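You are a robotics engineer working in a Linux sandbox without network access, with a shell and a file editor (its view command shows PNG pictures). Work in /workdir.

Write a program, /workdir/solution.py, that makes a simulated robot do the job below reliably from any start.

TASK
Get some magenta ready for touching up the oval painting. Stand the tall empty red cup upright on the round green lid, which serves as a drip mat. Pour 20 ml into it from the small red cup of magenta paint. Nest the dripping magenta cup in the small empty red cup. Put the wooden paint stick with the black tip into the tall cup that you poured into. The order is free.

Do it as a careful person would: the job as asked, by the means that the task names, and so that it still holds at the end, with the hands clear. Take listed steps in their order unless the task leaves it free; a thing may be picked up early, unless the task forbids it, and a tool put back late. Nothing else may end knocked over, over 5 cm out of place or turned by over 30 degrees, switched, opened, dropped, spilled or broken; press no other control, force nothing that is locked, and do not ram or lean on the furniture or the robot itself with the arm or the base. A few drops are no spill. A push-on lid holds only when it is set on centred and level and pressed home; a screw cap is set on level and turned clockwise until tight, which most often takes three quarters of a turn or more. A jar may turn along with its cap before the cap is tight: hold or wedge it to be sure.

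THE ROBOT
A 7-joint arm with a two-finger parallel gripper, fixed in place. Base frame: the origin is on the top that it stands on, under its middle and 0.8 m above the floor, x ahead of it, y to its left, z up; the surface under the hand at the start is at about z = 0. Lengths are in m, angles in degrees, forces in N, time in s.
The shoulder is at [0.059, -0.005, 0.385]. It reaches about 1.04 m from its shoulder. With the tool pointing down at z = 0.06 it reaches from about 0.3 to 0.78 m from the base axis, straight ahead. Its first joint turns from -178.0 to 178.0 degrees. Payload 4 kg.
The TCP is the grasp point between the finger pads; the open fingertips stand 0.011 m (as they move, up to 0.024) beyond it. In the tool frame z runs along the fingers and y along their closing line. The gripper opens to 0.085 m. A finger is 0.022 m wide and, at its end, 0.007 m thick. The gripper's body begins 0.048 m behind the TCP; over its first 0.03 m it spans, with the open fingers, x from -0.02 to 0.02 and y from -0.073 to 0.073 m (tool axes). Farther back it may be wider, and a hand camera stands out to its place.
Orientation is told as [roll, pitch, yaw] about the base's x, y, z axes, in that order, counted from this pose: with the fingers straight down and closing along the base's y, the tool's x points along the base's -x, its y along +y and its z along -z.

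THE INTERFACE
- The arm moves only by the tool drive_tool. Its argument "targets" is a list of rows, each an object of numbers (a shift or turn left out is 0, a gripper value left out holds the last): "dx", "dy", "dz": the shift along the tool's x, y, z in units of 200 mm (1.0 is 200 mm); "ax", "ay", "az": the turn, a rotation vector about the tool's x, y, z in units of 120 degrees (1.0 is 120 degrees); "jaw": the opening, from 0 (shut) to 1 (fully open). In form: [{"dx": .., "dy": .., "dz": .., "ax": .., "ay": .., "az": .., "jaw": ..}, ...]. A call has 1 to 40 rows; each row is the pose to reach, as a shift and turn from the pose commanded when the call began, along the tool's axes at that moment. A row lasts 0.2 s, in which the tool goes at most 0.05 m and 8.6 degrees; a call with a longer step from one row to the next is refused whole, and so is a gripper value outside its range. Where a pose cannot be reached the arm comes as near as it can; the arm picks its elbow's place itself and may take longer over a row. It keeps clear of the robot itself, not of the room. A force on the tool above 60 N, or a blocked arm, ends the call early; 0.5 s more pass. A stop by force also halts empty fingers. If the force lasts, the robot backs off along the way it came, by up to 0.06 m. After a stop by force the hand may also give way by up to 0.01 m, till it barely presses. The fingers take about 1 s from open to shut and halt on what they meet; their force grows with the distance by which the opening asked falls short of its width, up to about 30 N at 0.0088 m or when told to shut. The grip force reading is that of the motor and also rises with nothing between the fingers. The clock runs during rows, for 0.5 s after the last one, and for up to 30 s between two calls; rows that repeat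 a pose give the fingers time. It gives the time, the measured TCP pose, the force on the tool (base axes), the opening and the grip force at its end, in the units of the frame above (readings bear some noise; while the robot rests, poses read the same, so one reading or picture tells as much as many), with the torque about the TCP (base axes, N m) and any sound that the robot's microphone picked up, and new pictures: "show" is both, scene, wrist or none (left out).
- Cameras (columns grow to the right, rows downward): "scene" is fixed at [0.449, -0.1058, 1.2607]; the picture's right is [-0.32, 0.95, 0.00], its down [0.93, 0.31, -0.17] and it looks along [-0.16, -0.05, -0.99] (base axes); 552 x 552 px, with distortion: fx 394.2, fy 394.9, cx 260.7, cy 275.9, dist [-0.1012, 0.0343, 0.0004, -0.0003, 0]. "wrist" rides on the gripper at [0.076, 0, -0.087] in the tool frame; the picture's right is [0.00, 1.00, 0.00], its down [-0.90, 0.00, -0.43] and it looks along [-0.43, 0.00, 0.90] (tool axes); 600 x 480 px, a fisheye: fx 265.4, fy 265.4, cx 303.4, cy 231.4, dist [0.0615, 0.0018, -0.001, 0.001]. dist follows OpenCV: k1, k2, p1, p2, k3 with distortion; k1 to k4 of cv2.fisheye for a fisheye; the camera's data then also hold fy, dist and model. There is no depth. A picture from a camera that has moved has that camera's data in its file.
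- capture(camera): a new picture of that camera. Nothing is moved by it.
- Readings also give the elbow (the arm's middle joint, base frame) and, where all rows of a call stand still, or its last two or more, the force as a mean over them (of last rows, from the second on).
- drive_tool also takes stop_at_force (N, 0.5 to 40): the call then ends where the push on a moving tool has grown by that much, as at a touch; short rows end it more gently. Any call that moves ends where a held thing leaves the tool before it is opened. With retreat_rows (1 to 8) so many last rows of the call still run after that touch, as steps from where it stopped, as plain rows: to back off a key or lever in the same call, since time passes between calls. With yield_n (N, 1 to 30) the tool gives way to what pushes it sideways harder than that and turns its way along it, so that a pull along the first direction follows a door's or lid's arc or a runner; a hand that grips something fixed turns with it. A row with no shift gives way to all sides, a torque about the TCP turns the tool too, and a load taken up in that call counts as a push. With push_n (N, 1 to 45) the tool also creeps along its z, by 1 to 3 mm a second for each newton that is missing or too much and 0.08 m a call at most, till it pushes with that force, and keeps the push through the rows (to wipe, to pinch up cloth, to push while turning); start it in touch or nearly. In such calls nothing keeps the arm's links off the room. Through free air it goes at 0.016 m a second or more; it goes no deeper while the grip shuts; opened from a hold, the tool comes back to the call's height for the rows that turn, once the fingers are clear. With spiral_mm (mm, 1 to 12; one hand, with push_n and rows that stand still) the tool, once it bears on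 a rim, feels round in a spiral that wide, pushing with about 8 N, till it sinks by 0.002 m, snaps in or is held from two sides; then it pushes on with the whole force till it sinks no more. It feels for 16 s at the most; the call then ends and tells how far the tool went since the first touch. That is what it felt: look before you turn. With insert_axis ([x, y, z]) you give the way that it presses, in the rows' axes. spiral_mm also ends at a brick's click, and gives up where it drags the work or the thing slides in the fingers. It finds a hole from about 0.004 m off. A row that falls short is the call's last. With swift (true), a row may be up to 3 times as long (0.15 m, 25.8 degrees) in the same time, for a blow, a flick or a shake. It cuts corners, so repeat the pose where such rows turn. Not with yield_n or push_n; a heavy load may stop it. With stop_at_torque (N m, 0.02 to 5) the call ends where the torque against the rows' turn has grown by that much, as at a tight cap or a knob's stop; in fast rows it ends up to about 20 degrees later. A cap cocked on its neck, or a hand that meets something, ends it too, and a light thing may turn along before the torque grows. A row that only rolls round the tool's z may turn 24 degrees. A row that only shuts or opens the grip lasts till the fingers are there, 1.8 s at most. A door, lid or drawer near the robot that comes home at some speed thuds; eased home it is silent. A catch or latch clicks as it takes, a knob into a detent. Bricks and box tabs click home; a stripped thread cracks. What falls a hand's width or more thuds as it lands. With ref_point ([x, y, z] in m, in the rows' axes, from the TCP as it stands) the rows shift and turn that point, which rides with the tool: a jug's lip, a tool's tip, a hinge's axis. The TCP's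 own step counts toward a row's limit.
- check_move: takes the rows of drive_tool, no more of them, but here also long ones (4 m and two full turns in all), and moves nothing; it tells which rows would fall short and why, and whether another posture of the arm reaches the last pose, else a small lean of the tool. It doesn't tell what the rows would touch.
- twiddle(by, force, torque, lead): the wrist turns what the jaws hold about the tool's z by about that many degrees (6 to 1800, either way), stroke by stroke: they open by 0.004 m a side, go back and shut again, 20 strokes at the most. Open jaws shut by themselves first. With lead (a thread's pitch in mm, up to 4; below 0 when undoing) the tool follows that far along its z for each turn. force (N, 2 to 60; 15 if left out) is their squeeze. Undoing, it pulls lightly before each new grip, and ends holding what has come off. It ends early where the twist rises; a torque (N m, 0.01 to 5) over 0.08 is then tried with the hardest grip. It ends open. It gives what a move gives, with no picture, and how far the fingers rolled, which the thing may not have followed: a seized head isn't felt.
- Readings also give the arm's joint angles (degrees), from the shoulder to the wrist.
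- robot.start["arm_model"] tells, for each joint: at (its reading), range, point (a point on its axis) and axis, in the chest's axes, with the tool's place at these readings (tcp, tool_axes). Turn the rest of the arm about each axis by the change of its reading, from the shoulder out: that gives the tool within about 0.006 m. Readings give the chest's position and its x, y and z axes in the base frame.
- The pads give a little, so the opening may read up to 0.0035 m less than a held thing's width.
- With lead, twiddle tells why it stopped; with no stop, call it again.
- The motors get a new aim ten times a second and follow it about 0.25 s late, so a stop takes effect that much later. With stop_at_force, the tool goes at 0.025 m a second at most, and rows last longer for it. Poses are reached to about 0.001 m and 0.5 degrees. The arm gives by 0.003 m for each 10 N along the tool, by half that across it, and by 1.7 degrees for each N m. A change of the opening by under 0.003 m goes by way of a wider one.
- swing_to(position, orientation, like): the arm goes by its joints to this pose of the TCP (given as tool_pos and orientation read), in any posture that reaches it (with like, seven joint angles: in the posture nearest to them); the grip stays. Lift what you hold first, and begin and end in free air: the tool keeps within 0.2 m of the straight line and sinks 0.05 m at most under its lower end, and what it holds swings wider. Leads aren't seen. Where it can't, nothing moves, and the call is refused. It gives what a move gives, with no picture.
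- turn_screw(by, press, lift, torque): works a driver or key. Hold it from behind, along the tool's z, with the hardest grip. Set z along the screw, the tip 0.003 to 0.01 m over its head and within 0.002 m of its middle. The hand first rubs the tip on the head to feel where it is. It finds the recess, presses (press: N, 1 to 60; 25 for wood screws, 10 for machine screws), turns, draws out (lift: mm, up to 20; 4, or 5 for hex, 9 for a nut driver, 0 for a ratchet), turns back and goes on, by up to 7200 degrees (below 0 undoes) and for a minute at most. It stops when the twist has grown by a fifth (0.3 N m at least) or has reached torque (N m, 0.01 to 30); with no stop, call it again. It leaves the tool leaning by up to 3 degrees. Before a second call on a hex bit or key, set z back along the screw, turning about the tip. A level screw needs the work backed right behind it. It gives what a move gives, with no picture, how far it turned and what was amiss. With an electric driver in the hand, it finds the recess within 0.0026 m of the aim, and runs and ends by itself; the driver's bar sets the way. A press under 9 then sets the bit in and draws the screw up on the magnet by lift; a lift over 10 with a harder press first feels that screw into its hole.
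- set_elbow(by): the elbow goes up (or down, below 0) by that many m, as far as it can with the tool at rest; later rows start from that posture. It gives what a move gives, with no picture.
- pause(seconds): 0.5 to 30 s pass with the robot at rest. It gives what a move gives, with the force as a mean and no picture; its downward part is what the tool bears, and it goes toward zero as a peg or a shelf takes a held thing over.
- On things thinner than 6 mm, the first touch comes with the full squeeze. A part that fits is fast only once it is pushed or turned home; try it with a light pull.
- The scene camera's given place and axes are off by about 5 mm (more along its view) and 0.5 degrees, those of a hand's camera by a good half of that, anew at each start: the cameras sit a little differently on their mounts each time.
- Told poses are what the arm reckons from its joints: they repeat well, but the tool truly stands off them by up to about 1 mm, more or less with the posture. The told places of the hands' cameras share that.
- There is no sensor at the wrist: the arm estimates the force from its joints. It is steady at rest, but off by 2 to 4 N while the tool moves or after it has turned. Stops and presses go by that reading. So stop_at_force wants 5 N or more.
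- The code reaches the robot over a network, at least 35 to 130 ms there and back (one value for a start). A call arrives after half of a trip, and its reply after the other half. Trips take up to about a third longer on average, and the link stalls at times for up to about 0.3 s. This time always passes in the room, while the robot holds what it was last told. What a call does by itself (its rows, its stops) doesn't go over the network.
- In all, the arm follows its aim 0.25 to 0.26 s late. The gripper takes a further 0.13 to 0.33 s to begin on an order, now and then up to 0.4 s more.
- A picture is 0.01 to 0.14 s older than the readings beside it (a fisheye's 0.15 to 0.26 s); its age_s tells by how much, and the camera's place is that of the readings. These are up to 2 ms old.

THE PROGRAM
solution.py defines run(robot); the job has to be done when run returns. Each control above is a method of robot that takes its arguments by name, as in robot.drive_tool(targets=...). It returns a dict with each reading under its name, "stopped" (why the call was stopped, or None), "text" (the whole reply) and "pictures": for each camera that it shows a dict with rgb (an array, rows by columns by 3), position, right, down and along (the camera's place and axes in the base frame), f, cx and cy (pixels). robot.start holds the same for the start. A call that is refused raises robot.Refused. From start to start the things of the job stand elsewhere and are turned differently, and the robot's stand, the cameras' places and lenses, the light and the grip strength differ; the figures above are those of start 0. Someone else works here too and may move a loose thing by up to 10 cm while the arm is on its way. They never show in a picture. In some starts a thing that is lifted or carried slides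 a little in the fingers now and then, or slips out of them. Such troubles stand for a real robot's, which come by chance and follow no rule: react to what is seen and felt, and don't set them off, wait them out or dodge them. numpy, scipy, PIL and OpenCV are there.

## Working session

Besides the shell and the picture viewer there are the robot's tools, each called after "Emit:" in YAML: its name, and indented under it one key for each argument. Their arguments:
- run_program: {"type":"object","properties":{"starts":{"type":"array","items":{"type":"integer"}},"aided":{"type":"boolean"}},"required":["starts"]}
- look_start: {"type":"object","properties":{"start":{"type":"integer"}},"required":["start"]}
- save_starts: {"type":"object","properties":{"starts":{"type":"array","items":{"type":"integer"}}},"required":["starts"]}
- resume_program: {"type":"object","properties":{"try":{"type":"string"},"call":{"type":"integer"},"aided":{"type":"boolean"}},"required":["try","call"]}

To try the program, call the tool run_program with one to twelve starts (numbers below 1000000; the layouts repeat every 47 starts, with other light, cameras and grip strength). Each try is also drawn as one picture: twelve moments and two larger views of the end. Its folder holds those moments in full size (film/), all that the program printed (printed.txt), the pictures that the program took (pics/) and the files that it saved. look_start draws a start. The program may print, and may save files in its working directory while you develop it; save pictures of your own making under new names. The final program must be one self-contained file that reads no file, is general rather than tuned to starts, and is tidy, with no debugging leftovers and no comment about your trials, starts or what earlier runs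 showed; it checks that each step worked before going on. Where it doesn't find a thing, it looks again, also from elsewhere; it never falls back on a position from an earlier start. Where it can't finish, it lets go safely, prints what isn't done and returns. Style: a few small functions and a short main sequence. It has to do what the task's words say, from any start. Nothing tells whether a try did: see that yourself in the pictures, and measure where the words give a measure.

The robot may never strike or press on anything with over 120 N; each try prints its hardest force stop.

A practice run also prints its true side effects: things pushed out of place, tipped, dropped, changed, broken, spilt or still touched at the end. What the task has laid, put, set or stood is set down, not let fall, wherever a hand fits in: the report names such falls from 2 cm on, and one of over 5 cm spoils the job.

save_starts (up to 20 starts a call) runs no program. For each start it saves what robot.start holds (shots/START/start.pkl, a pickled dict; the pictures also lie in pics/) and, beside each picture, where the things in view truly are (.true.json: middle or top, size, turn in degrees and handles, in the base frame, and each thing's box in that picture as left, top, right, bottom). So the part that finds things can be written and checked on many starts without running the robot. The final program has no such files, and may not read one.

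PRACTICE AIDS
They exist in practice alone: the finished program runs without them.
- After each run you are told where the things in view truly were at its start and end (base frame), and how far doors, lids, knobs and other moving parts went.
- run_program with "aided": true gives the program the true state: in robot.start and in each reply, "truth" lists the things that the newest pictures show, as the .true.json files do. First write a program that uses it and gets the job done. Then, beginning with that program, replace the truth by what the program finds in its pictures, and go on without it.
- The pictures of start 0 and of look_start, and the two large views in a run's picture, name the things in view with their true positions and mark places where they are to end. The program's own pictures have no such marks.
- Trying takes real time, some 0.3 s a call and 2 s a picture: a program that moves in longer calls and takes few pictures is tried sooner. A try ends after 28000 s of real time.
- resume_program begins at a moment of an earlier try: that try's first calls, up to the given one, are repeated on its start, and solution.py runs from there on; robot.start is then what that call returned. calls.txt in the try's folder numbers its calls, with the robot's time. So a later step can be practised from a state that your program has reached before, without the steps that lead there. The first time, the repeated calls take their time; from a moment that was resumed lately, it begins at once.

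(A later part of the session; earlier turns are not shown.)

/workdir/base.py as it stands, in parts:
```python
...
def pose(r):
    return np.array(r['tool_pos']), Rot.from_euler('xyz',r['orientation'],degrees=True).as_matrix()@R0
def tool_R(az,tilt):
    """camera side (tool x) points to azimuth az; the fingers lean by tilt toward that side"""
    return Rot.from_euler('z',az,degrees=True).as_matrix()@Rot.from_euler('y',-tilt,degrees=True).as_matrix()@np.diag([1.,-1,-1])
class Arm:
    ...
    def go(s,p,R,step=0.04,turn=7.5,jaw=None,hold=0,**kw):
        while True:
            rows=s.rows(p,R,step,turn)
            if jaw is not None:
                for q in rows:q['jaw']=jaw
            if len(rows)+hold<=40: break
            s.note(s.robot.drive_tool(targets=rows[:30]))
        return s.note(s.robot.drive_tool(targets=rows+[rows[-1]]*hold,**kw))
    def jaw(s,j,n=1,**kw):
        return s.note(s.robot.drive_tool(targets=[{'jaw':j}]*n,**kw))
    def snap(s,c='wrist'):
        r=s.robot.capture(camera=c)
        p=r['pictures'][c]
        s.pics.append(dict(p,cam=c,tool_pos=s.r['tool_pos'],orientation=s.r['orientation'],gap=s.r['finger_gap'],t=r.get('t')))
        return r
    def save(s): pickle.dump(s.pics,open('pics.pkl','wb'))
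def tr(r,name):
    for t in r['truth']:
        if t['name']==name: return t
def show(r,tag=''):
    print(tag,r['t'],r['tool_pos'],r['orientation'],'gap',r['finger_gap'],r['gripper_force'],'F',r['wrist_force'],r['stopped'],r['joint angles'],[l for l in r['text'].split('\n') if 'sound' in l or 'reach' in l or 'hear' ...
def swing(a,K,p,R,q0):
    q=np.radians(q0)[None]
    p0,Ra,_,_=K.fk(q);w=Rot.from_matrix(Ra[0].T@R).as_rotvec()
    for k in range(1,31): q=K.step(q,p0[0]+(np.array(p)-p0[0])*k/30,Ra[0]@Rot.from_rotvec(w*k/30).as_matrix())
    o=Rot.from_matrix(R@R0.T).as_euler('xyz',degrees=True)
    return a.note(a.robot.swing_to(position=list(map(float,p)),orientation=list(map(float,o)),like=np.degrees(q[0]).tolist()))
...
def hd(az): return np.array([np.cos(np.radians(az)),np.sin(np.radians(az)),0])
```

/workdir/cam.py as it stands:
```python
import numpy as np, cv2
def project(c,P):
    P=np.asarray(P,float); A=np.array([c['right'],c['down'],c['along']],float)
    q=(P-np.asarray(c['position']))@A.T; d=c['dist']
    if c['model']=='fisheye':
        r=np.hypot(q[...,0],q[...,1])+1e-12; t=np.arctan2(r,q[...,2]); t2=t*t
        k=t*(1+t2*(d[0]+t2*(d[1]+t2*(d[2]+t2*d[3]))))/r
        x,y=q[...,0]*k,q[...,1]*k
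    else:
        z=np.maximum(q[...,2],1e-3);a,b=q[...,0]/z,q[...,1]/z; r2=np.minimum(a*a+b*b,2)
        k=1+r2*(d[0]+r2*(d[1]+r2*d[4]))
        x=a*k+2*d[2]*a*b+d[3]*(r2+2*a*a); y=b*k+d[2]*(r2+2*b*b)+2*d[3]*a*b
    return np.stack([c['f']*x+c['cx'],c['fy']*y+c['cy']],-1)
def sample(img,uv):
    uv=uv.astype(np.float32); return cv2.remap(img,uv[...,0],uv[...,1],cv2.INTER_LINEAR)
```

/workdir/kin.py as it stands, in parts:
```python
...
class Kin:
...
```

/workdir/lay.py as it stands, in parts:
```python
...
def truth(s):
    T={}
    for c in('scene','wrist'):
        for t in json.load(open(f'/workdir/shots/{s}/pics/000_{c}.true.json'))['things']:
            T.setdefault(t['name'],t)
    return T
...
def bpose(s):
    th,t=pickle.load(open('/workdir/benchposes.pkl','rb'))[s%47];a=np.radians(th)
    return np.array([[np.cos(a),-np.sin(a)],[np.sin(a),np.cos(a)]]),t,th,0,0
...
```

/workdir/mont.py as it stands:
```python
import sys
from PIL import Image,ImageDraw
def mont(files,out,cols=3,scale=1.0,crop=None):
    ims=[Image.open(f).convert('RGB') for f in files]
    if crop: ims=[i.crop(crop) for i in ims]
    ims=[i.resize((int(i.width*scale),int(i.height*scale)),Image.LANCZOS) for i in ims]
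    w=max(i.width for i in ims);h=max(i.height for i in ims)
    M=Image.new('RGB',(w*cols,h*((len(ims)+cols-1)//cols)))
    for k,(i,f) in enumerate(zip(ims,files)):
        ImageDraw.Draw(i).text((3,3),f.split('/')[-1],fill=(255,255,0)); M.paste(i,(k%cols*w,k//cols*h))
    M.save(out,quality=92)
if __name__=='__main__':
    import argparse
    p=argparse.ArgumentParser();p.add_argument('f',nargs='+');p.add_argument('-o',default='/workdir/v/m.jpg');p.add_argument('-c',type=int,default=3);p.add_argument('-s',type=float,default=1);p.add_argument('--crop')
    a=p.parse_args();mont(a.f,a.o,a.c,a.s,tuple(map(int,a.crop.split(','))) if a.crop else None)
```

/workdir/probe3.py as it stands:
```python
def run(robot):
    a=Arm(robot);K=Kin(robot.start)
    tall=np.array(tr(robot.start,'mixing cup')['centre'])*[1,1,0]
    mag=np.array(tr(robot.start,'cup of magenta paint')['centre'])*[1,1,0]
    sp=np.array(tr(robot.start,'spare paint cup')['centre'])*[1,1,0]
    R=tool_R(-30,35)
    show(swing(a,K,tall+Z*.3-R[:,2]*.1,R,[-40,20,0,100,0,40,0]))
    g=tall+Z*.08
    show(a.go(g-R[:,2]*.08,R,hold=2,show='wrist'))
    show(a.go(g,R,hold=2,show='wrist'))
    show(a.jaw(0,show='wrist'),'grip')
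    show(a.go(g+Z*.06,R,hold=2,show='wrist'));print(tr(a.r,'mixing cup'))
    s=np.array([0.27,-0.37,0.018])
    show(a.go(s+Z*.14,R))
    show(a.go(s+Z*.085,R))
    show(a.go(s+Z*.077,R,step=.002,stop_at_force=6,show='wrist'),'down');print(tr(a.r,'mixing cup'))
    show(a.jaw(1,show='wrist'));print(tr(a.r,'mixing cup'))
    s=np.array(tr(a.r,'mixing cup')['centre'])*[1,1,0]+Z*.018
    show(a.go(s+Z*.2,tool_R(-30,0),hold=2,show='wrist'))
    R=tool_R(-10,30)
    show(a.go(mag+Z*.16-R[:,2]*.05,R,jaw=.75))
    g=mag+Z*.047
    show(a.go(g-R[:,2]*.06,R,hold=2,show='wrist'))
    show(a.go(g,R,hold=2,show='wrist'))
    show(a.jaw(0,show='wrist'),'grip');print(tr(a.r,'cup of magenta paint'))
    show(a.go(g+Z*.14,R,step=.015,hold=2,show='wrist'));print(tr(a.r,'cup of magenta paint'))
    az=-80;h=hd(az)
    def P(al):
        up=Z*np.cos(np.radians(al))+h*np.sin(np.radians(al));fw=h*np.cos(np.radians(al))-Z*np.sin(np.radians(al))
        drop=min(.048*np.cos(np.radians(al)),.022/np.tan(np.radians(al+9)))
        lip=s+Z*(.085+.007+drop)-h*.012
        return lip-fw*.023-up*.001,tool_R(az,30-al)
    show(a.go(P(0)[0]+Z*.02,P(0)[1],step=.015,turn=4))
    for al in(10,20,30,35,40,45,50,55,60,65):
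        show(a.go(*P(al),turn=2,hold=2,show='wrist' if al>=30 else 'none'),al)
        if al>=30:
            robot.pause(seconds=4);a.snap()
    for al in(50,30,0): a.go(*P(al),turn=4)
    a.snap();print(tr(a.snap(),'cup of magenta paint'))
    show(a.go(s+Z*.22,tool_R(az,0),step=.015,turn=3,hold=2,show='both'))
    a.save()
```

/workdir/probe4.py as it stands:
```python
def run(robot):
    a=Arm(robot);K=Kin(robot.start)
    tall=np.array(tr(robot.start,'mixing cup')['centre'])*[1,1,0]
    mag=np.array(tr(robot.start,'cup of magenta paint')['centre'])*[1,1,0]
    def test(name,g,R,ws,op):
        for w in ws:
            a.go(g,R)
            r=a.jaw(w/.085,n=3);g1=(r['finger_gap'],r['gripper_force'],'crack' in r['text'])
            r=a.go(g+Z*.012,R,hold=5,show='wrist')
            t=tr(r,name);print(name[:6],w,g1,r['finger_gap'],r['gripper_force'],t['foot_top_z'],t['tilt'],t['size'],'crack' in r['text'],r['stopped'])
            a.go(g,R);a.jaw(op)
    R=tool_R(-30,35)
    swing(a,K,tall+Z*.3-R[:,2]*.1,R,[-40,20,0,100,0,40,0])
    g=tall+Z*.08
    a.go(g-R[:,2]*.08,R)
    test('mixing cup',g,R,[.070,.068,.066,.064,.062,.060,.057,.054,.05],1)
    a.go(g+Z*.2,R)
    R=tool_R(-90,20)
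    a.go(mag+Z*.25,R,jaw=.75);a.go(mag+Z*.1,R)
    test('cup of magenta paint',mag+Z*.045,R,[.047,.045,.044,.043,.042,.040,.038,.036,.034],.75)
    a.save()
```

```bash
cd /workdir
python3 - <<'E'
s=open('/workdir/probe3.py').read()
s=s.replace("g=tall+Z*.08\n","g=tall+Z*.085+R[:,2]*.014\n").replace("show(a.jaw(0,show='wrist'),'grip')\n    show(a.go(g+Z*.06","show(a.jaw(.0655/.085,show='wrist'),'grip')\n    show(a.go(g+Z*.06")
s=s.replace("""    show(a.go(s+Z*.14,R))
    show(a.go(s+Z*.085,R))
    show(a.go(s+Z*.077,R,step=.002,stop_at_force=6,show='wrist'),'down');print(tr(a.r,'mixing cup'))""","""    a.go(s+g-tall+Z*.05,R);a.go(s+g-tall+Z*.001,R,step=.01)""")
s=s.replace("R=tool_R(-10,30)","R=tool_R(-90,20)").replace("g=mag+Z*.047","g=mag+Z*.048").replace("show(a.jaw(0,show='wrist'),'grip');print","show(a.jaw(.041/.085,show='wrist'),'grip');print").replace("tool_R(az,30-al)","tool_R(az,20-al)").replace("-up*.001","")
s=s.replace("show(a.go(*P(al),turn=2,hold=2,show='wrist' if al>=30 else 'none'),al)","r=a.go(*P(al),turn=2,hold=2,show='wrist' if al>=30 else 'none');t=tr(r,'cup of magenta paint');print(al,r['t'],t['tilt'],r['finger_gap'],r['stopped'],r['orientation'])")
s=s.replace("60,65)","60,65,70)").replace("a.snap();print(tr(a.snap(),'cup of magenta paint'))","a.snap()").replace("show(a.go(s+Z*.22,tool_R(az,0),step=.015,turn=3,hold=2,show='both'))","a.go(s+Z*.2-h*.08,tool_R(az,0),step=.015,turn=3,hold=2,show='both')")
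import re
s=re.sub(r"show\((a\.go\(.*\))\)(;print\(tr\(a.r,'[a-z ]*'\)\))?\n",r"\1\n",s)
open('/workdir/probe3.py','w').write(s)
E
cat base.py kin.py probe3.py > solution.py
```

```text
(no output)
```

Emit:
run_program:
  starts: [73]
  aided: true

```text
start 73: the program crashed; ended at 0 s after 0 calls; force stops 0; side effects: none; picture: runs/013_start73/film.png
truly, at the start (base frame, m): mixing cup middle [0.41, -0.463, 0.043], turned 25.0 degrees; tub lid middle [0.032, 0.254, 0.005], turned -64.0 degrees; cup of magenta paint middle [0.397, -0.103, 0.024], turned -22.0 degrees; spare paint cup middle [0.03, -0.241, 0.024], turned -38.0 degrees; paint stick middle [-0.075, -0.39, 0.001], turned -46.0 degrees; small spray bottle trigger middle [0.299, -0.55, 0.18], turned to -0.0 degrees (shut 0.0, open 20.0); small spray bottle middle [0.33, -0.55, 0.112], turned 0.0 degrees; kitchen scale middle [0.24, -0.37, 0.009], turned -90.0 degrees; kitchen scale tare button middle [0.154, -0.425, 0.019], slid to -0.0 (shut 0.0, open 0.002); dial middle [0.18, -0.54, 0.048], turned to 0.0 degrees (shut 0.0, open 355.0); cup of black paint middle [0.185, -0.195, 0.043], turned -90.0 degrees; kitchen timer middle [0.18, -0.54, 0.017], turned -80.0 degrees; cup of purple paint middle [0.295, -0.18, 0.024], turned -159.0 degrees; cup of yellow paint middle [0.385, -0.175, 0.024], turned -160.0 degrees; medium pump middle [0.6, -0.51, 0.196], slid to -0.0 (shut 0.0, open 0.013)
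truly, at the end (base frame, m): mixing cup middle [0.41, -0.463, 0.043], turned 25.0 degrees; tub lid middle [0.032, 0.254, 0.005], turned -64.0 degrees; cup of magenta paint middle [0.397, -0.103, 0.024], turned -22.0 degrees; spare paint cup middle [0.03, -0.241, 0.024], turned -38.0 degrees; paint stick middle [-0.075, -0.39, 0.001], turned -46.0 degrees; small spray bottle trigger middle [0.299, -0.55, 0.18], turned to -0.0 degrees (shut 0.0, open 20.0); small spray bottle middle [0.33, -0.55, 0.112], turned 0.0 degrees; kitchen scale middle [0.24, -0.37, 0.009], turned -90.0 degrees; kitchen scale tare button middle [0.154, -0.425, 0.019], slid to -0.0 (shut 0.0, open 0.002); dial middle [0.18, -0.54, 0.048], turned to 0.0 degrees (shut 0.0, open 355.0); cup of black paint middle [0.185, -0.195, 0.043], turned -90.0 degrees; kitchen timer middle [0.18, -0.54, 0.017], turned -80.0 degrees; cup of purple paint middle [0.295, -0.18, 0.024], turned -159.0 degrees; cup of yellow paint middle [0.385, -0.175, 0.024], turned -160.0 degrees; medium pump middle [0.6, -0.51, 0.196], slid to -0.0 (shut 0.0, open 0.013)
truly, parts that move: small spray bottle trigger turns from 0 (shut) to 20 (open) degrees: -0 at the start, -0 to -0 on the way, -0 at the end; kitchen scale tare button slides from 0 (shut) to 2 (open) mm: -0 at the start, -0 to -0 on the way, -0 at the end; dial turns from 0 (shut) to 355 (open) degrees: 0 at the start, 0 to 0 on the way, 0 at the end; medium pump slides from 0 (shut) to 13 (open) mm: -0 at the start, -0 to -0 on the way, -0 at the end
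Traceback (most recent call last):
  File "solution.py", line 84
    a.go(g+Z*.06,R,hold=2,show='wrist'));print(tr(a.r,'mixing cup')
                                       ^
SyntaxError: unmatched ')'
```

```bash
cd /workdir; cat > probe3.py <<'E'
def run(robot):
    a=Arm(robot);K=Kin(robot.start)
    tall=np.array(tr(robot.start,'mixing cup')['centre'])*[1,1,0]
    mag=np.array(tr(robot.start,'cup of magenta paint')['centre'])*[1,1,0]
    R=tool_R(-30,35)
    swing(a,K,tall+Z*.3-R[:,2]*.1,R,[-40,20,0,100,0,40,0])
    g=tall+Z*.085+R[:,2]*.014
    a.go(g-R[:,2]*.08,R,hold=2,show='wrist')
    a.go(g,R,hold=2,show='wrist')
    a.jaw(.0655/.085,show='wrist')
    a.go(g+Z*.06,R)
    s=np.array([0.27,-0.37,0.018])
    a.go(s+g-tall+Z*.05,R);a.go(s+g-tall+Z*.001,R,step=.01)
    a.jaw(1,show='wrist')
    s=np.array(tr(a.r,'mixing cup')['centre'])*[1,1,0]+Z*.018
    a.go(s+Z*.2,tool_R(-30,0),hold=2,show='wrist')
    R=tool_R(-90,20)
    a.go(mag+Z*.16-R[:,2]*.03,R,jaw=.75)
    g=mag+Z*.048
    a.go(g-R[:,2]*.06,R,hold=2,show='wrist')
    a.go(g,R,hold=2,show='wrist')
    show(a.jaw(.041/.085,show='wrist'),'grip')
    a.go(g+Z*.14,R,step=.015,hold=2,show='wrist')
    az=-80;h=hd(az)
    def P(al):
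        fw=h*np.cos(np.radians(al))-Z*np.sin(np.radians(al))
        drop=min(.048*np.cos(np.radians(al)),.022/np.tan(np.radians(al+9)))
        lip=s+Z*(.085+.007+drop)-h*.012
        return lip-fw*.023,tool_R(az,20-al)
    a.go(P(0)[0]+Z*.02,P(0)[1],step=.015,turn=4)
    for al in(10,20,30,35,40,45,50,55,60,65,70):
        r=a.go(*P(al),turn=2,hold=2,show='wrist' if al>=30 else 'none');t=tr(r,'cup of magenta paint')
        print(al,r['t'],t and t['tilt'],r['finger_gap'],r['stopped'],r['orientation'])
        if al>=30:
            robot.pause(seconds=4);a.snap()
    for al in(50,30,0): a.go(*P(al),turn=4)
    a.snap()
    a.go(s+Z*.2-h*.08,tool_R(az,0),step=.015,turn=3,hold=2,show='both')
    a.save()
E
cat base.py kin.py probe3.py > solution.py; python3 -m py_compile solution.py
```

```text
(no output)
```

Emit:
run_program:
  starts: [73]
  aided: true

```text
start 73: the program ran to its end; ended at 109 s after 49 calls; force stops 0; side effects: cup magenta is still touched; picture: runs/014_start73/film.png
truly, at the start (base frame, m): mixing cup middle [0.41, -0.463, 0.043], turned 25.0 degrees; tub lid middle [0.032, 0.254, 0.005], turned -64.0 degrees; cup of magenta paint middle [0.397, -0.103, 0.024], turned -22.0 degrees; spare paint cup middle [0.03, -0.241, 0.024], turned -38.0 degrees; paint stick middle [-0.075, -0.39, 0.001], turned -46.0 degrees; small spray bottle trigger middle [0.299, -0.55, 0.18], turned to -0.0 degrees (shut 0.0, open 20.0); small spray bottle middle [0.33, -0.55, 0.112], turned 0.0 degrees; kitchen scale middle [0.24, -0.37, 0.009], turned -90.0 degrees; kitchen scale tare button middle [0.154, -0.425, 0.019], slid to -0.0 (shut 0.0, open 0.002); dial middle [0.18, -0.54, 0.048], turned to 0.0 degrees (shut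 0.0, open 355.0); cup of black paint middle [0.185, -0.195, 0.043], turned -90.0 degrees; kitchen timer middle [0.18, -0.54, 0.017], turned -80.0 degrees; cup of purple paint middle [0.295, -0.18, 0.024], turned -159.0 degrees; cup of yellow paint middle [0.385, -0.175, 0.024], turned -160.0 degrees; medium pump middle [0.6, -0.51, 0.196], slid to -0.0 (shut 0.0, open 0.013)
truly, at the end (base frame, m): mixing cup middle [0.274, -0.381, 0.061], turned 22.0 degrees; tub lid middle [0.032, 0.254, 0.005], turned -64.0 degrees; cup of magenta paint middle [0.254, -0.286, 0.195], turned -9.0 degrees; spare paint cup middle [0.03, -0.241, 0.024], turned -38.0 degrees; paint stick middle [-0.075, -0.39, 0.001], turned -46.0 degrees; cup of black paint middle [0.185, -0.195, 0.043], turned -90.0 degrees; kitchen scale middle [0.24, -0.37, 0.009], turned -90.0 degrees; cup of purple paint middle [0.295, -0.18, 0.024], turned -159.0 degrees; kitchen scale tare button middle [0.154, -0.425, 0.019], slid to -0.0 (shut 0.0, open 0.002); cup of yellow paint middle [0.385, -0.175, 0.024], turned -160.0 degrees; small spray bottle middle [0.33, -0.55, 0.112], turned 0.0 degrees; dial middle [0.18, -0.54, 0.048], turned to 0.0 degrees (shut 0.0, open 355.0); kitchen timer middle [0.18, -0.54, 0.017], turned -80.0 degrees; sponge middle [0.524, -0.189, 0.016]; medium pump middle [0.6, -0.51, 0.196], slid to -0.0 (shut 0.0, open 0.013); yoghurt pot middle [0.29, 0.093, 0.03], turned 50.0 degrees
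truly, parts that move: small spray bottle trigger turns from 0 (shut) to 20 (open) degrees: -0 at the start, -0 to -0 on the way, -0 at the end; kitchen scale tare button slides from 0 (shut) to 2 (open) mm: -0 at the start, -0 to -0 on the way, -0 at the end; dial turns from 0 (shut) to 355 (open) degrees: 0 at the start, 0 to 0 on the way, 0 at the end; medium pump slides from 0 (shut) to 13 (open) mm: -0 at the start, -0 to -0 on the way, -0 at the end
grip 31.5 [0.3973, -0.1026, 0.0485] [-0.1, 20.1, 89.6] gap 0.0442 10.7 F [1.3, -2.3, 2.3] None [21.7, 53.8, 29.2, 128.0, -44.6, 4.4, -49.1] []
10 40.9 10 0.0442 None [-0.2, 10.2, 100.4]
20 43.1 20 0.0442 None [0.3, -0.2, 99.6]
30 45.1 30 0.0442 None [-0.3, -10.0, 100.1]
35 51.5 35 0.0442 None [0.4, -14.6, 100.0]
40 57.9 40 0.0442 None [-0.4, -20.3, 100.4]
45 64.3 45 0.0442 None [0.2, -24.9, 99.7]
50 70.7 50 0.0442 None [-0.1, -29.8, 99.9]
55 77.0 55 0.0442 None [0.0, -35.2, 100.0]
60 83.5 60 0.0442 None [0.2, -39.8, 100.1]
65 89.9 65 0.0442 None [0.1, -45.1, 99.7]
70 96.3 70 0.0442 None [0.1, -50.3, 100.1]
```

```bash
cd /workdir; P=runs/014_start73/pics; python3 mont.py $(ls $P/*wrist.png | tail -n 21) -c 5 -s 0.85 --crop 70,40,530,440
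```

```text
(no output)
```

View /workdir/v/m.jpg

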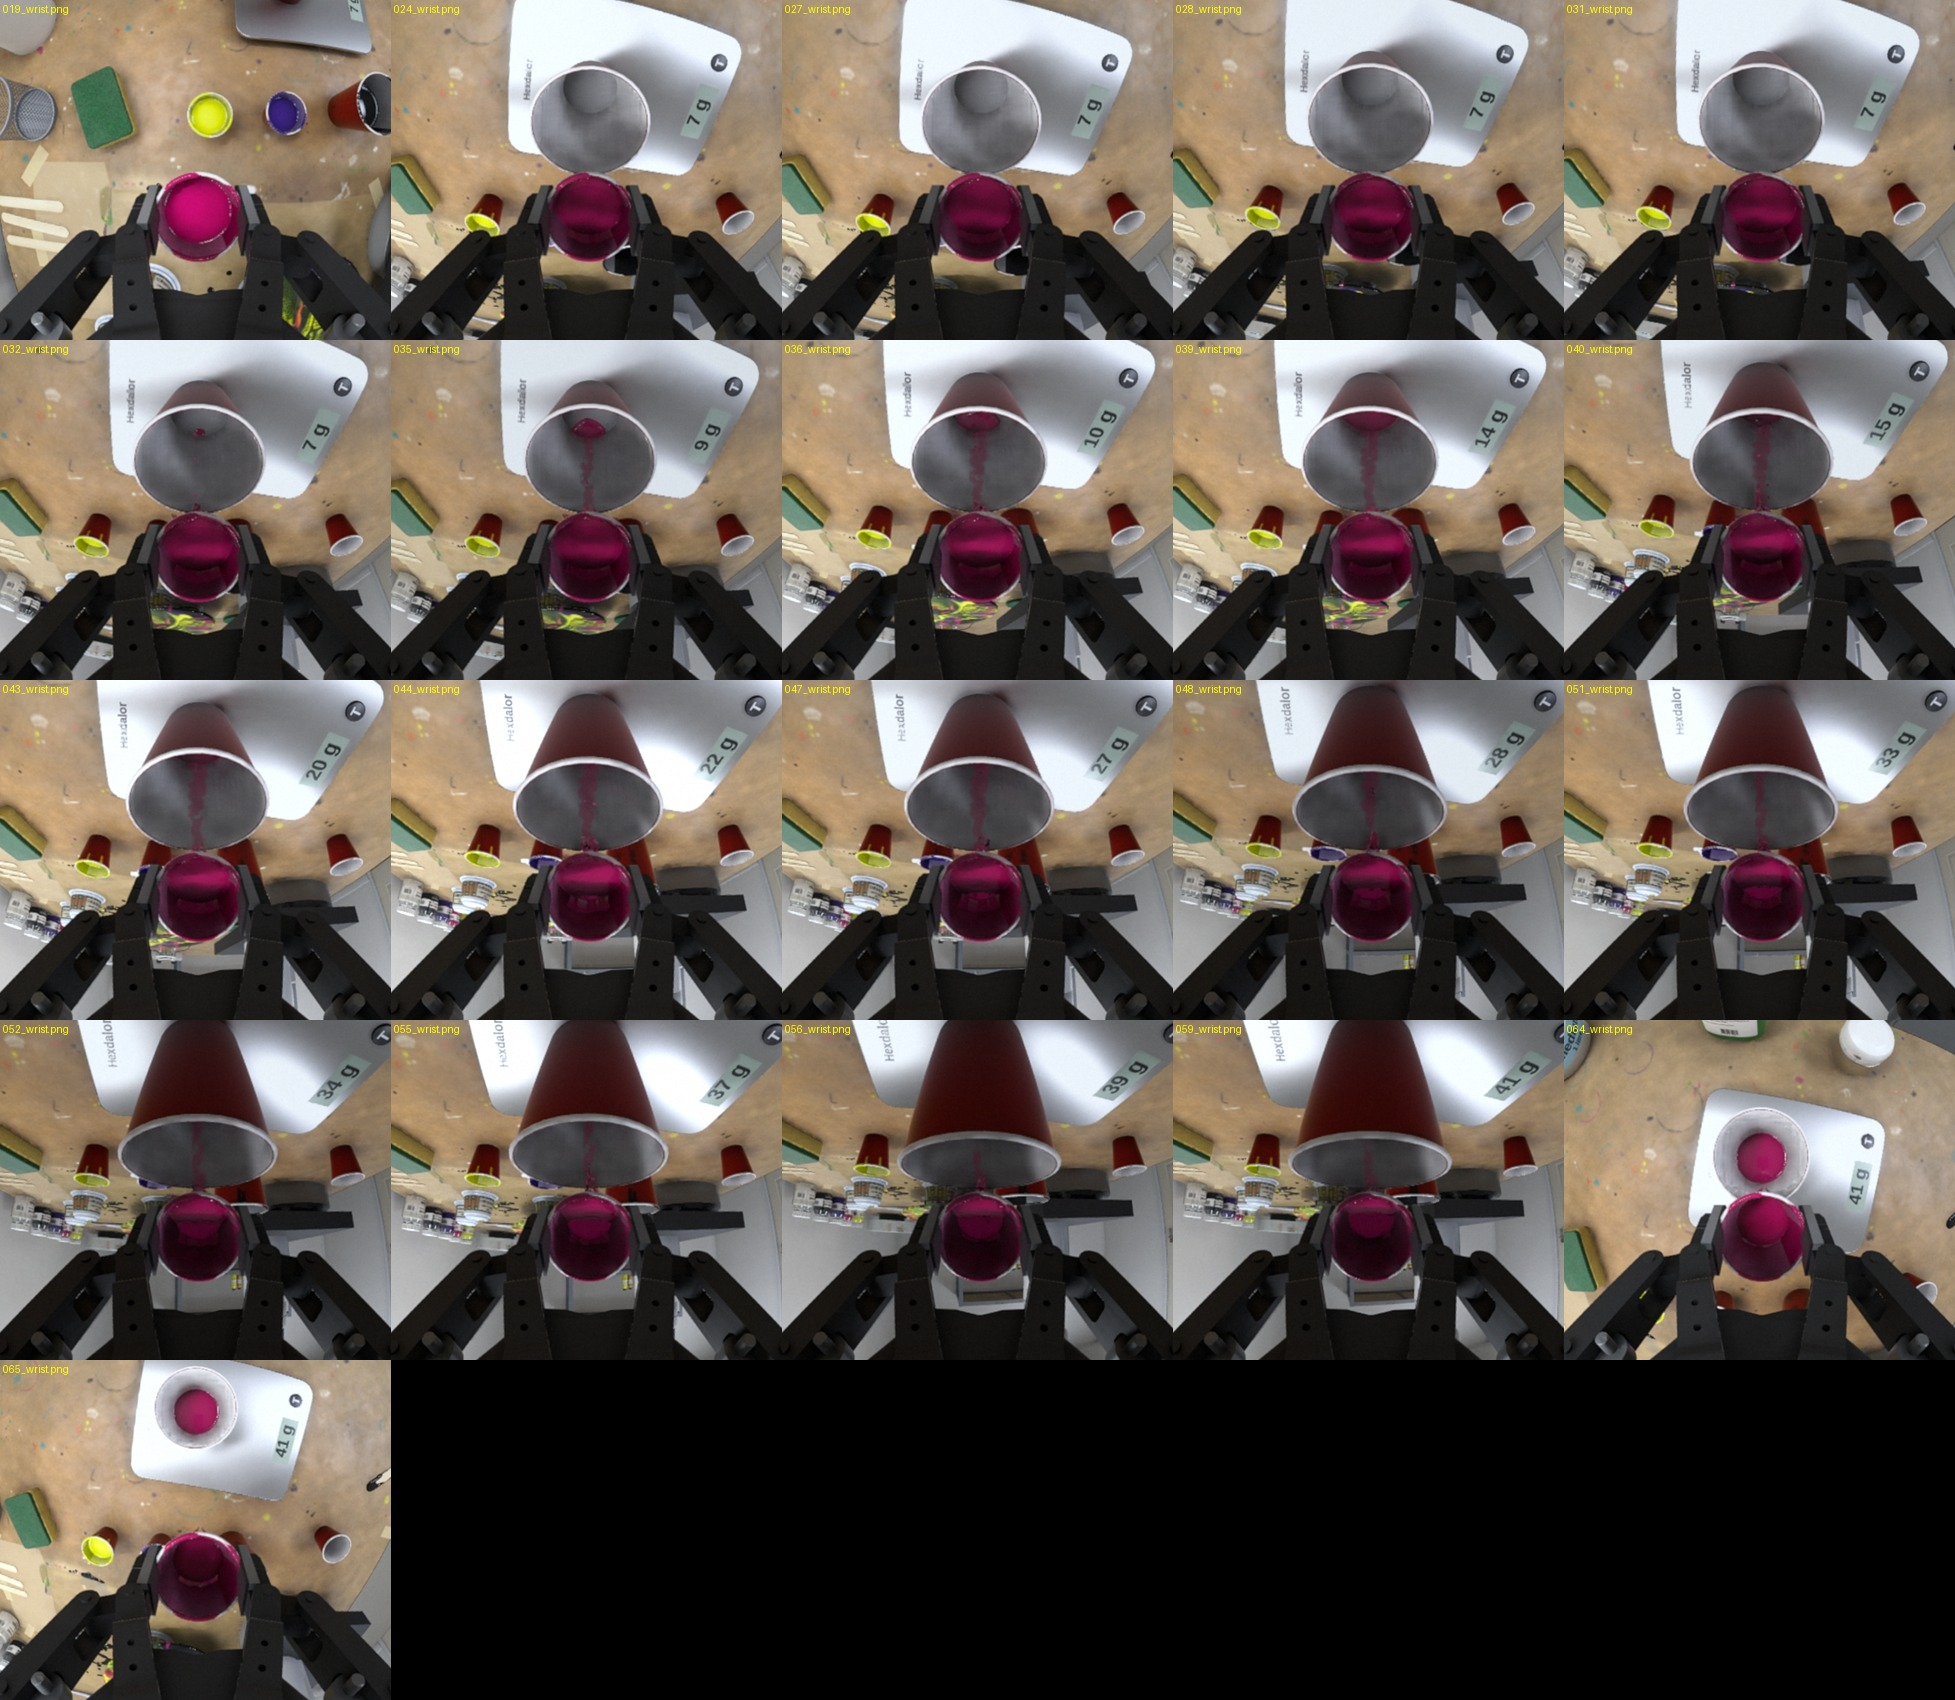

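```bash
cd /workdir
cat > probe7.py <<'E'
def run(robot):
    a=Arm(robot);K=Kin(robot.start)
    pos=lambda n,r=robot.start:np.array(tr(r,n)['centre'])*[1,1,0]
    last=[None]
    def log(n,tag=''):
        t=tr(a.r,n);p,R=pose(a.r)
        if t is None: print(tag,'unseen',a.r['finger_gap']);return
        rel=np.round(R.T@(t['centre']-p)*1e3)
        s=[l for l in a.r['text'].split('\n') if 'heard' in l]
        if tag or last[0] is None or np.abs(rel-last[0]).max()>1.5 or s or a.r['stopped']: print(tag,a.r['t'],'rel',rel,'z',t['foot_top_z'],'tilt',t['tilt'],a.r['finger_gap'],a.r['gripper_force'],s,(a.r['stopped'] or '')[:60])
        last[0]=rel
    M='cup of magenta paint';mag=pos(M);sp=pos('spare paint cup')
    R=tool_R(0,20)
    swing(a,K,mag+Z*.3,R,[-40,20,0,100,0,40,0])
    a.go(mag+Z*.12,R,jaw=.75,show='wrist');mag=pos(M,a.r)
    g=mag+Z*.048+R[:,2]*.002
    a.go(g,R,hold=1);a.jaw(.041/.085);log(M,'grip')
    for z in(.02,.06,.13): a.go(g+Z*z,R,step=.015);log(M)
    for k in range(10): a.go(g+Z*.13+[.1*(k%2),.15*(k%3),0],R,step=.02);log(M)
    a.go(sp+Z*.17-hd(0)*.06,R,step=.02,show='wrist');sp=pos('spare paint cup',a.r)
    rel=pose(a.r)[0]-np.array(tr(a.r,M)['centre'])
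    if rel[2]<.06:
        a.go(sp+rel+Z*.085,R,step=.02,hold=1,show='wrist')
        a.go(sp+rel+Z*.052,R,step=.01)
        a.go(sp+rel+Z*.03,R,step=.002,stop_at_force=5,show='wrist');log(M,'nest')
        a.go(pose(a.r)[0]+Z*.002,R)
        a.jaw(.056/.085,n=3,show='wrist');log(M,'open');print(tr(a.r,M)['centre'],sp)
    a.go(sp+Z*.15,R,show='wrist');a.go(sp+Z*.25,R)
    S='paint stick';t=tr(robot.start,S);az=t['yaw']+90;th=45 if robot.start['pictures']['scene']['f']>410 else 30
    c=pos(S)-hd(az)*.045;R=tool_R(az,th);corner=R@[-.011,0,.0235]
    swing(a,K,c+Z*.25,R,[0,20,0,100,0,40,120])
    a.go(c-corner+Z*.05,R,jaw=.035/.085,hold=1,show='wrist');c=pos(S,a.r)-hd(az)*.045
    a.go(c-corner+Z*.006,R)
    show(a.go(c-corner-Z*.006,R,step=.001,stop_at_force=5),'touch');print(th,(c-corner)[2])
    a.go(pose(a.r)[0]+Z*.001,R)
    a.jaw(0,show='wrist');log(S,'grip');g=pose(a.r)[0]
    for z in(.02,.06,.15): a.go(g+Z*z,R,step=.015);log(S)
    a.snap()
    for k in range(6): a.go(g+Z*.15+[-.05*(k%2),-.1*(k%3),0],R,step=.03);log(S)
    tall=pos('mixing cup');h=hd(-90);R2=tool_R(-90,th-62)
    d=h*np.sin(np.radians(28))-Z*np.cos(np.radians(28));tip=tall+Z*.006+h*.014
    P=lambda s:tip-d*(.12+s)-R2@[-.011,0,.0235]
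    a.go([.35,-.3,.33],tool_R(-90,th-62));log(S,'turned')
    a.go(P(.11),R2,hold=1,show='wrist');a.go(P(0),R2,step=.01,hold=1,show='wrist');log(S,'in')
    a.jaw(.4,n=3,show='wrist');log(S,'open');a.go(P(0)+Z*.1,R2,step=.02,hold=2,show='wrist');log(S,'end')
    a.save()
E
cat base.py kin.py probe7.py > solution.py; python3 -m py_compile solution.py
```

```text
(no output)
```

Emit:
run_program:
  starts: [103,150]
  aided: true

```text
start 103: the program ran to its end; ended at 101 s after 46 calls; force stops 0; side effects: none; picture: runs/015_start103/film.png
truly, at the start (base frame, m): mixing cup middle [0.12, -0.488, 0.043], turned -16.0 degrees; tub lid middle [0.734, 0.009, 0.005], turned -146.0 degrees; cup of magenta paint middle [0.446, -0.406, 0.024], turned -32.0 degrees; spare paint cup middle [0.444, -0.225, 0.024], turned 49.0 degrees; paint stick middle [0.563, -0.004, 0.001], turned 142.0 degrees; medium pump middle [-0.01, -0.6, 0.196], slid to -0.0 (shut 0.0, open 0.013); small spray bottle middle [-0.05, -0.33, 0.112], turned -90.0 degrees; kitchen roll middle [0.15, -0.685, 0.115], turned 180.0 degrees; medium jug middle [-0.01, -0.62, 0.082], turned 180.0 degrees; kitchen scale middle [0.13, -0.24, 0.009], turned 180.0 degrees; sponge middle [0.31, -0.524, 0.016]; cup of yellow paint middle [0.325, -0.385, 0.024], turned 110.0 degrees
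truly, at the end (base frame, m): mixing cup middle [0.12, -0.488, 0.043], turned -16.0 degrees; tub lid middle [0.734, 0.009, 0.005], turned -146.0 degrees; cup of magenta paint middle [0.443, -0.224, 0.052], turned -35.0 degrees; spare paint cup middle [0.443, -0.224, 0.024], turned 46.0 degrees; paint stick middle [0.554, 0.002, 0.001], turned 140.0 degrees; medium pump middle [-0.01, -0.6, 0.196], slid to -0.0 (shut 0.0, open 0.013); small spray bottle trigger middle [-0.05, -0.299, 0.18], turned to -0.0 degrees (shut 0.0, open 20.0); kitchen roll middle [0.15, -0.685, 0.115], turned 180.0 degrees; small spray bottle middle [-0.05, -0.33, 0.112], turned -90.0 degrees; medium jug middle [-0.01, -0.62, 0.082], turned 180.0 degrees; sponge middle [0.31, -0.524, 0.016]; cup of yellow paint middle [0.325, -0.385, 0.024], turned 110.0 degrees; kitchen scale middle [0.13, -0.24, 0.009], turned 180.0 degrees; stick pot middle [0.31, -0.65, 0.049], turned 180.0 degrees; cup of purple paint middle [0.32, -0.295, 0.024], turned 111.0 degrees; dial middle [-0.04, -0.18, 0.048], turned to 0.0 degrees (shut 0.0, open 355.0)
truly, parts that move: medium pump slides from 0 (shut) to 13 (open) mm: -0 at the start, -0 to -0 on the way, -0 at the end; kitchen scale tare button slides from 0 (shut) to 2 (open) mm: -0 at the start, -0 to -0 on the way, -0 at the end; dial turns from 0 (shut) to 355 (open) degrees: 0 at the start, 0 to 0 on the way, 0 at the end; small spray bottle trigger turns from 0 (shut) to 20 (open) degrees: -0 at the start, -0 to -0 on the way, -0 at the end
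grip 13.0 rel [-8. -0. 21.] z [0.0, 0.049] tilt 0 0.0445 10.4 [] 
nest 53.0 rel [-10.  -2.  21.] z [0.026, 0.078] tilt 3 0.0442 8.5 [] stopped in row 3: the force on the tool changed by as much a
open 55.4 rel [-10.  -2.  24.] z [0.028, 0.077] tilt 0 0.056 0.1 [] 
[0.443, -0.224, 0.052] [ 0.444 -0.225  0.   ]
touch 71.7 [0.5964, 0.0385, 0.0246] [0.0, 45.1, 52.0] gap 0.0352 0.2 F [-0.3, -0.2, 1.3] stopped in row 10: the force on the tool changed by as much as was asked; the commanded pose now lies on the row's line, as far along as the tool got [16.2, 90.9, -6.5, 25.0, -149.6, -103.3, 30.0] []
45 0.024395183950935883
grip 74.1 rel [21. 10. 57.] z [0.0, 0.002] tilt 0 0.0 20.4 [] 
 75.3 rel [13. 12. 63.] z [0.0, 0.002] tilt 0 0.0 23.7 [] stopped in row 2: the held thing left the tool; the commande
 76.7 rel [-21.  10.  99.] z [0.0, 0.002] tilt 0 0.0 22.9 [] 
 78.7 rel [-85.  11. 164.] z [0.0, 0.002] tilt 0 0.0 22.9 [] 
 81.0 rel [-162.   34.   85.] z [0.0, 0.002] tilt 0 0.0 23.0 [] 
 82.5 rel [-196.  134.   52.] z [0.0, 0.002] tilt 0 0.0 23.0 [] 
 84.5 rel [-108.  -29.  140.] z [0.0, 0.002] tilt 0 0.0 23.4 [] 
 86.0 rel [-141.   73.  109.] z [0.0, 0.002] tilt 0 0.0 23.1 [] 
 87.5 rel [-218.   94.   30.] z [0.0, 0.002] tilt 0 0.0 22.3 [] 
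turned 90.8 rel [-193. -202.  403.] z [0.0, 0.002] tilt 0 0.0 23.4 [] 
in 96.9 rel [-404. -438.  259.] z [0.0, 0.002] tilt 0 0.0 22.3 [] 
open 98.9 rel [-404. -438.  259.] z [0.0, 0.002] tilt 0 0.0339 0.1 [] 
end 100.9 rel [-378. -433.  357.] z [0.0, 0.002] tilt 0 0.0339 0.0 []

start 150: the program ran to its end; ended at 99 s after 46 calls; force stops 0; side effects: none; picture: runs/015_start150/film.png
truly, at the start (base frame, m): mixing cup middle [0.12, -0.488, 0.043], turned -16.0 degrees; tub lid middle [0.734, 0.009, 0.005], turned -146.0 degrees; cup of magenta paint middle [0.446, -0.406, 0.024], turned -32.0 degrees; spare paint cup middle [0.444, -0.225, 0.024], turned 49.0 degrees; paint stick middle [0.563, -0.004, 0.001], turned 142.0 degrees; oval painting middle [0.682, -0.273, 0.063], turned 165.0 degrees; cup of black paint middle [0.305, -0.185, 0.043], turned 180.0 degrees; cup of purple paint middle [0.32, -0.295, 0.024], turned 111.0 degrees
truly, at the end (base frame, m): mixing cup middle [0.12, -0.488, 0.043], turned -16.0 degrees; tub lid middle [0.734, 0.009, 0.005], turned -146.0 degrees; cup of magenta paint middle [0.444, -0.226, 0.051], turned -36.0 degrees; spare paint cup middle [0.444, -0.226, 0.024], turned 45.0 degrees; paint stick middle [0.575, -0.016, 0.001], turned -55.0 degrees; medium pump middle [-0.01, -0.6, 0.196], slid to -0.0 (shut 0.0, open 0.013); small spray bottle trigger middle [-0.05, -0.299, 0.18], turned to -0.0 degrees (shut 0.0, open 20.0); kitchen roll middle [0.15, -0.685, 0.115], turned 180.0 degrees; medium jug middle [-0.01, -0.62, 0.082], turned 180.0 degrees; small spray bottle middle [-0.05, -0.33, 0.112], turned -90.0 degrees; sponge middle [0.31, -0.524, 0.016]; cup of yellow paint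 middle [0.325, -0.385, 0.024], turned 110.0 degrees; kitchen scale middle [0.13, -0.24, 0.009], turned 180.0 degrees; stick pot middle [0.31, -0.65, 0.049], turned 180.0 degrees; cup of purple paint middle [0.32, -0.295, 0.024], turned 111.0 degrees; dial middle [-0.04, -0.18, 0.048], turned to 0.0 degrees (shut 0.0, open 355.0)
truly, parts that move: kitchen scale tare button slides from 0 (shut) to 2 (open) mm: -0 at the start, -0 to -0 on the way, -0 at the end; small spray bottle trigger turns from 0 (shut) to 20 (open) degrees: -0 at the start, -0 to -0 on the way, -0 at the end; dial turns from 0 (shut) to 355 (open) degrees: 0 at the start, 0 to 0 on the way, 0 at the end; medium pump slides from 0 (shut) to 13 (open) mm: -0 at the start, -0 to -0 on the way, -0 at the end
grip 15.4 rel [-8. -1. 21.] z [0.0, 0.049] tilt 0 0.0449 7.4 [] 
 37.5 rel [-8. -2. 21.] z [0.128, 0.178] tilt 2 0.0441 6.9 [] 
 46.2 rel [-8. -3. 22.] z [0.125, 0.178] tilt 4 0.0441 6.4 [] 
nest 54.2 rel [-8. -1. 20.] z [0.026, 0.076] tilt 1 0.0445 7.8 [] stopped in row 5: the force on the tool changed by as much a
open 56.6 rel [-9. -2. 22.] z [0.026, 0.075] tilt 0 0.0562 0.1 [] 
[0.444, -0.226, 0.051] [ 0.444 -0.225  0.   ]
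touch 72.6 [0.592, 0.0336, 0.0256] [-0.1, 30.2, 52.0] gap 0.0351 0.8 F [0.0, 0.4, 1.4] stopped in row 10: the force on the tool changed by as much as was asked; the commanded pose now lies on the row's line, as far along as the tool got [6.8, 76.4, -18.4, 54.9, -144.0, -79.6, 20.5] []
30 0.025851596988934307
grip 74.8 rel [28.  0. 46.] z [0.0, 0.002] tilt 0 0.0183 27.6 [] 
 76.9 rel [ 10. -15.  83.] z [0.0, 0.002] tilt 180 0.0 21.7 [] stopped in row 3: the held thing left the tool; the commande
 79.1 rel [-45. -18. 176.] z [0.0, 0.002] tilt 180 0.0 22.2 [] 
 80.0 rel [-45. -16. 176.] z [0.0, 0.002] tilt 180 0.0 21.3 [] 
 81.3 rel [-141.    5.  122.] z [0.0, 0.002] tilt 180 0.0 21.4 [] 
 82.8 rel [-182.  106.   98.] z [0.0, 0.002] tilt 180 0.0 21.8 [] 
 84.8 rel [-72. -55. 161.] z [0.0, 0.002] tilt 180 0.0 22.0 [] 
 86.2 rel [-115.   45.  136.] z [0.0, 0.002] tilt 180 0.0 22.0 [] 
 87.5 rel [-208.   68.   84.] z [0.0, 0.002] tilt 180 0.0 21.4 [] 
turned 90.3 rel [ -66. -225.  430.] z [0.0, 0.002] tilt 180 0.0 21.7 [] 
in 95.6 rel [-319. -452.  347.] z [0.0, 0.002] tilt 180 0.0 21.9 [] 
open 97.4 rel [-319. -452.  347.] z [0.0, 0.002] tilt 180 0.0339 0.2 [] 
end 99.4 rel [-262. -457.  428.] z [0.0, 0.002] tilt 180 0.0339 0.0 []
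```

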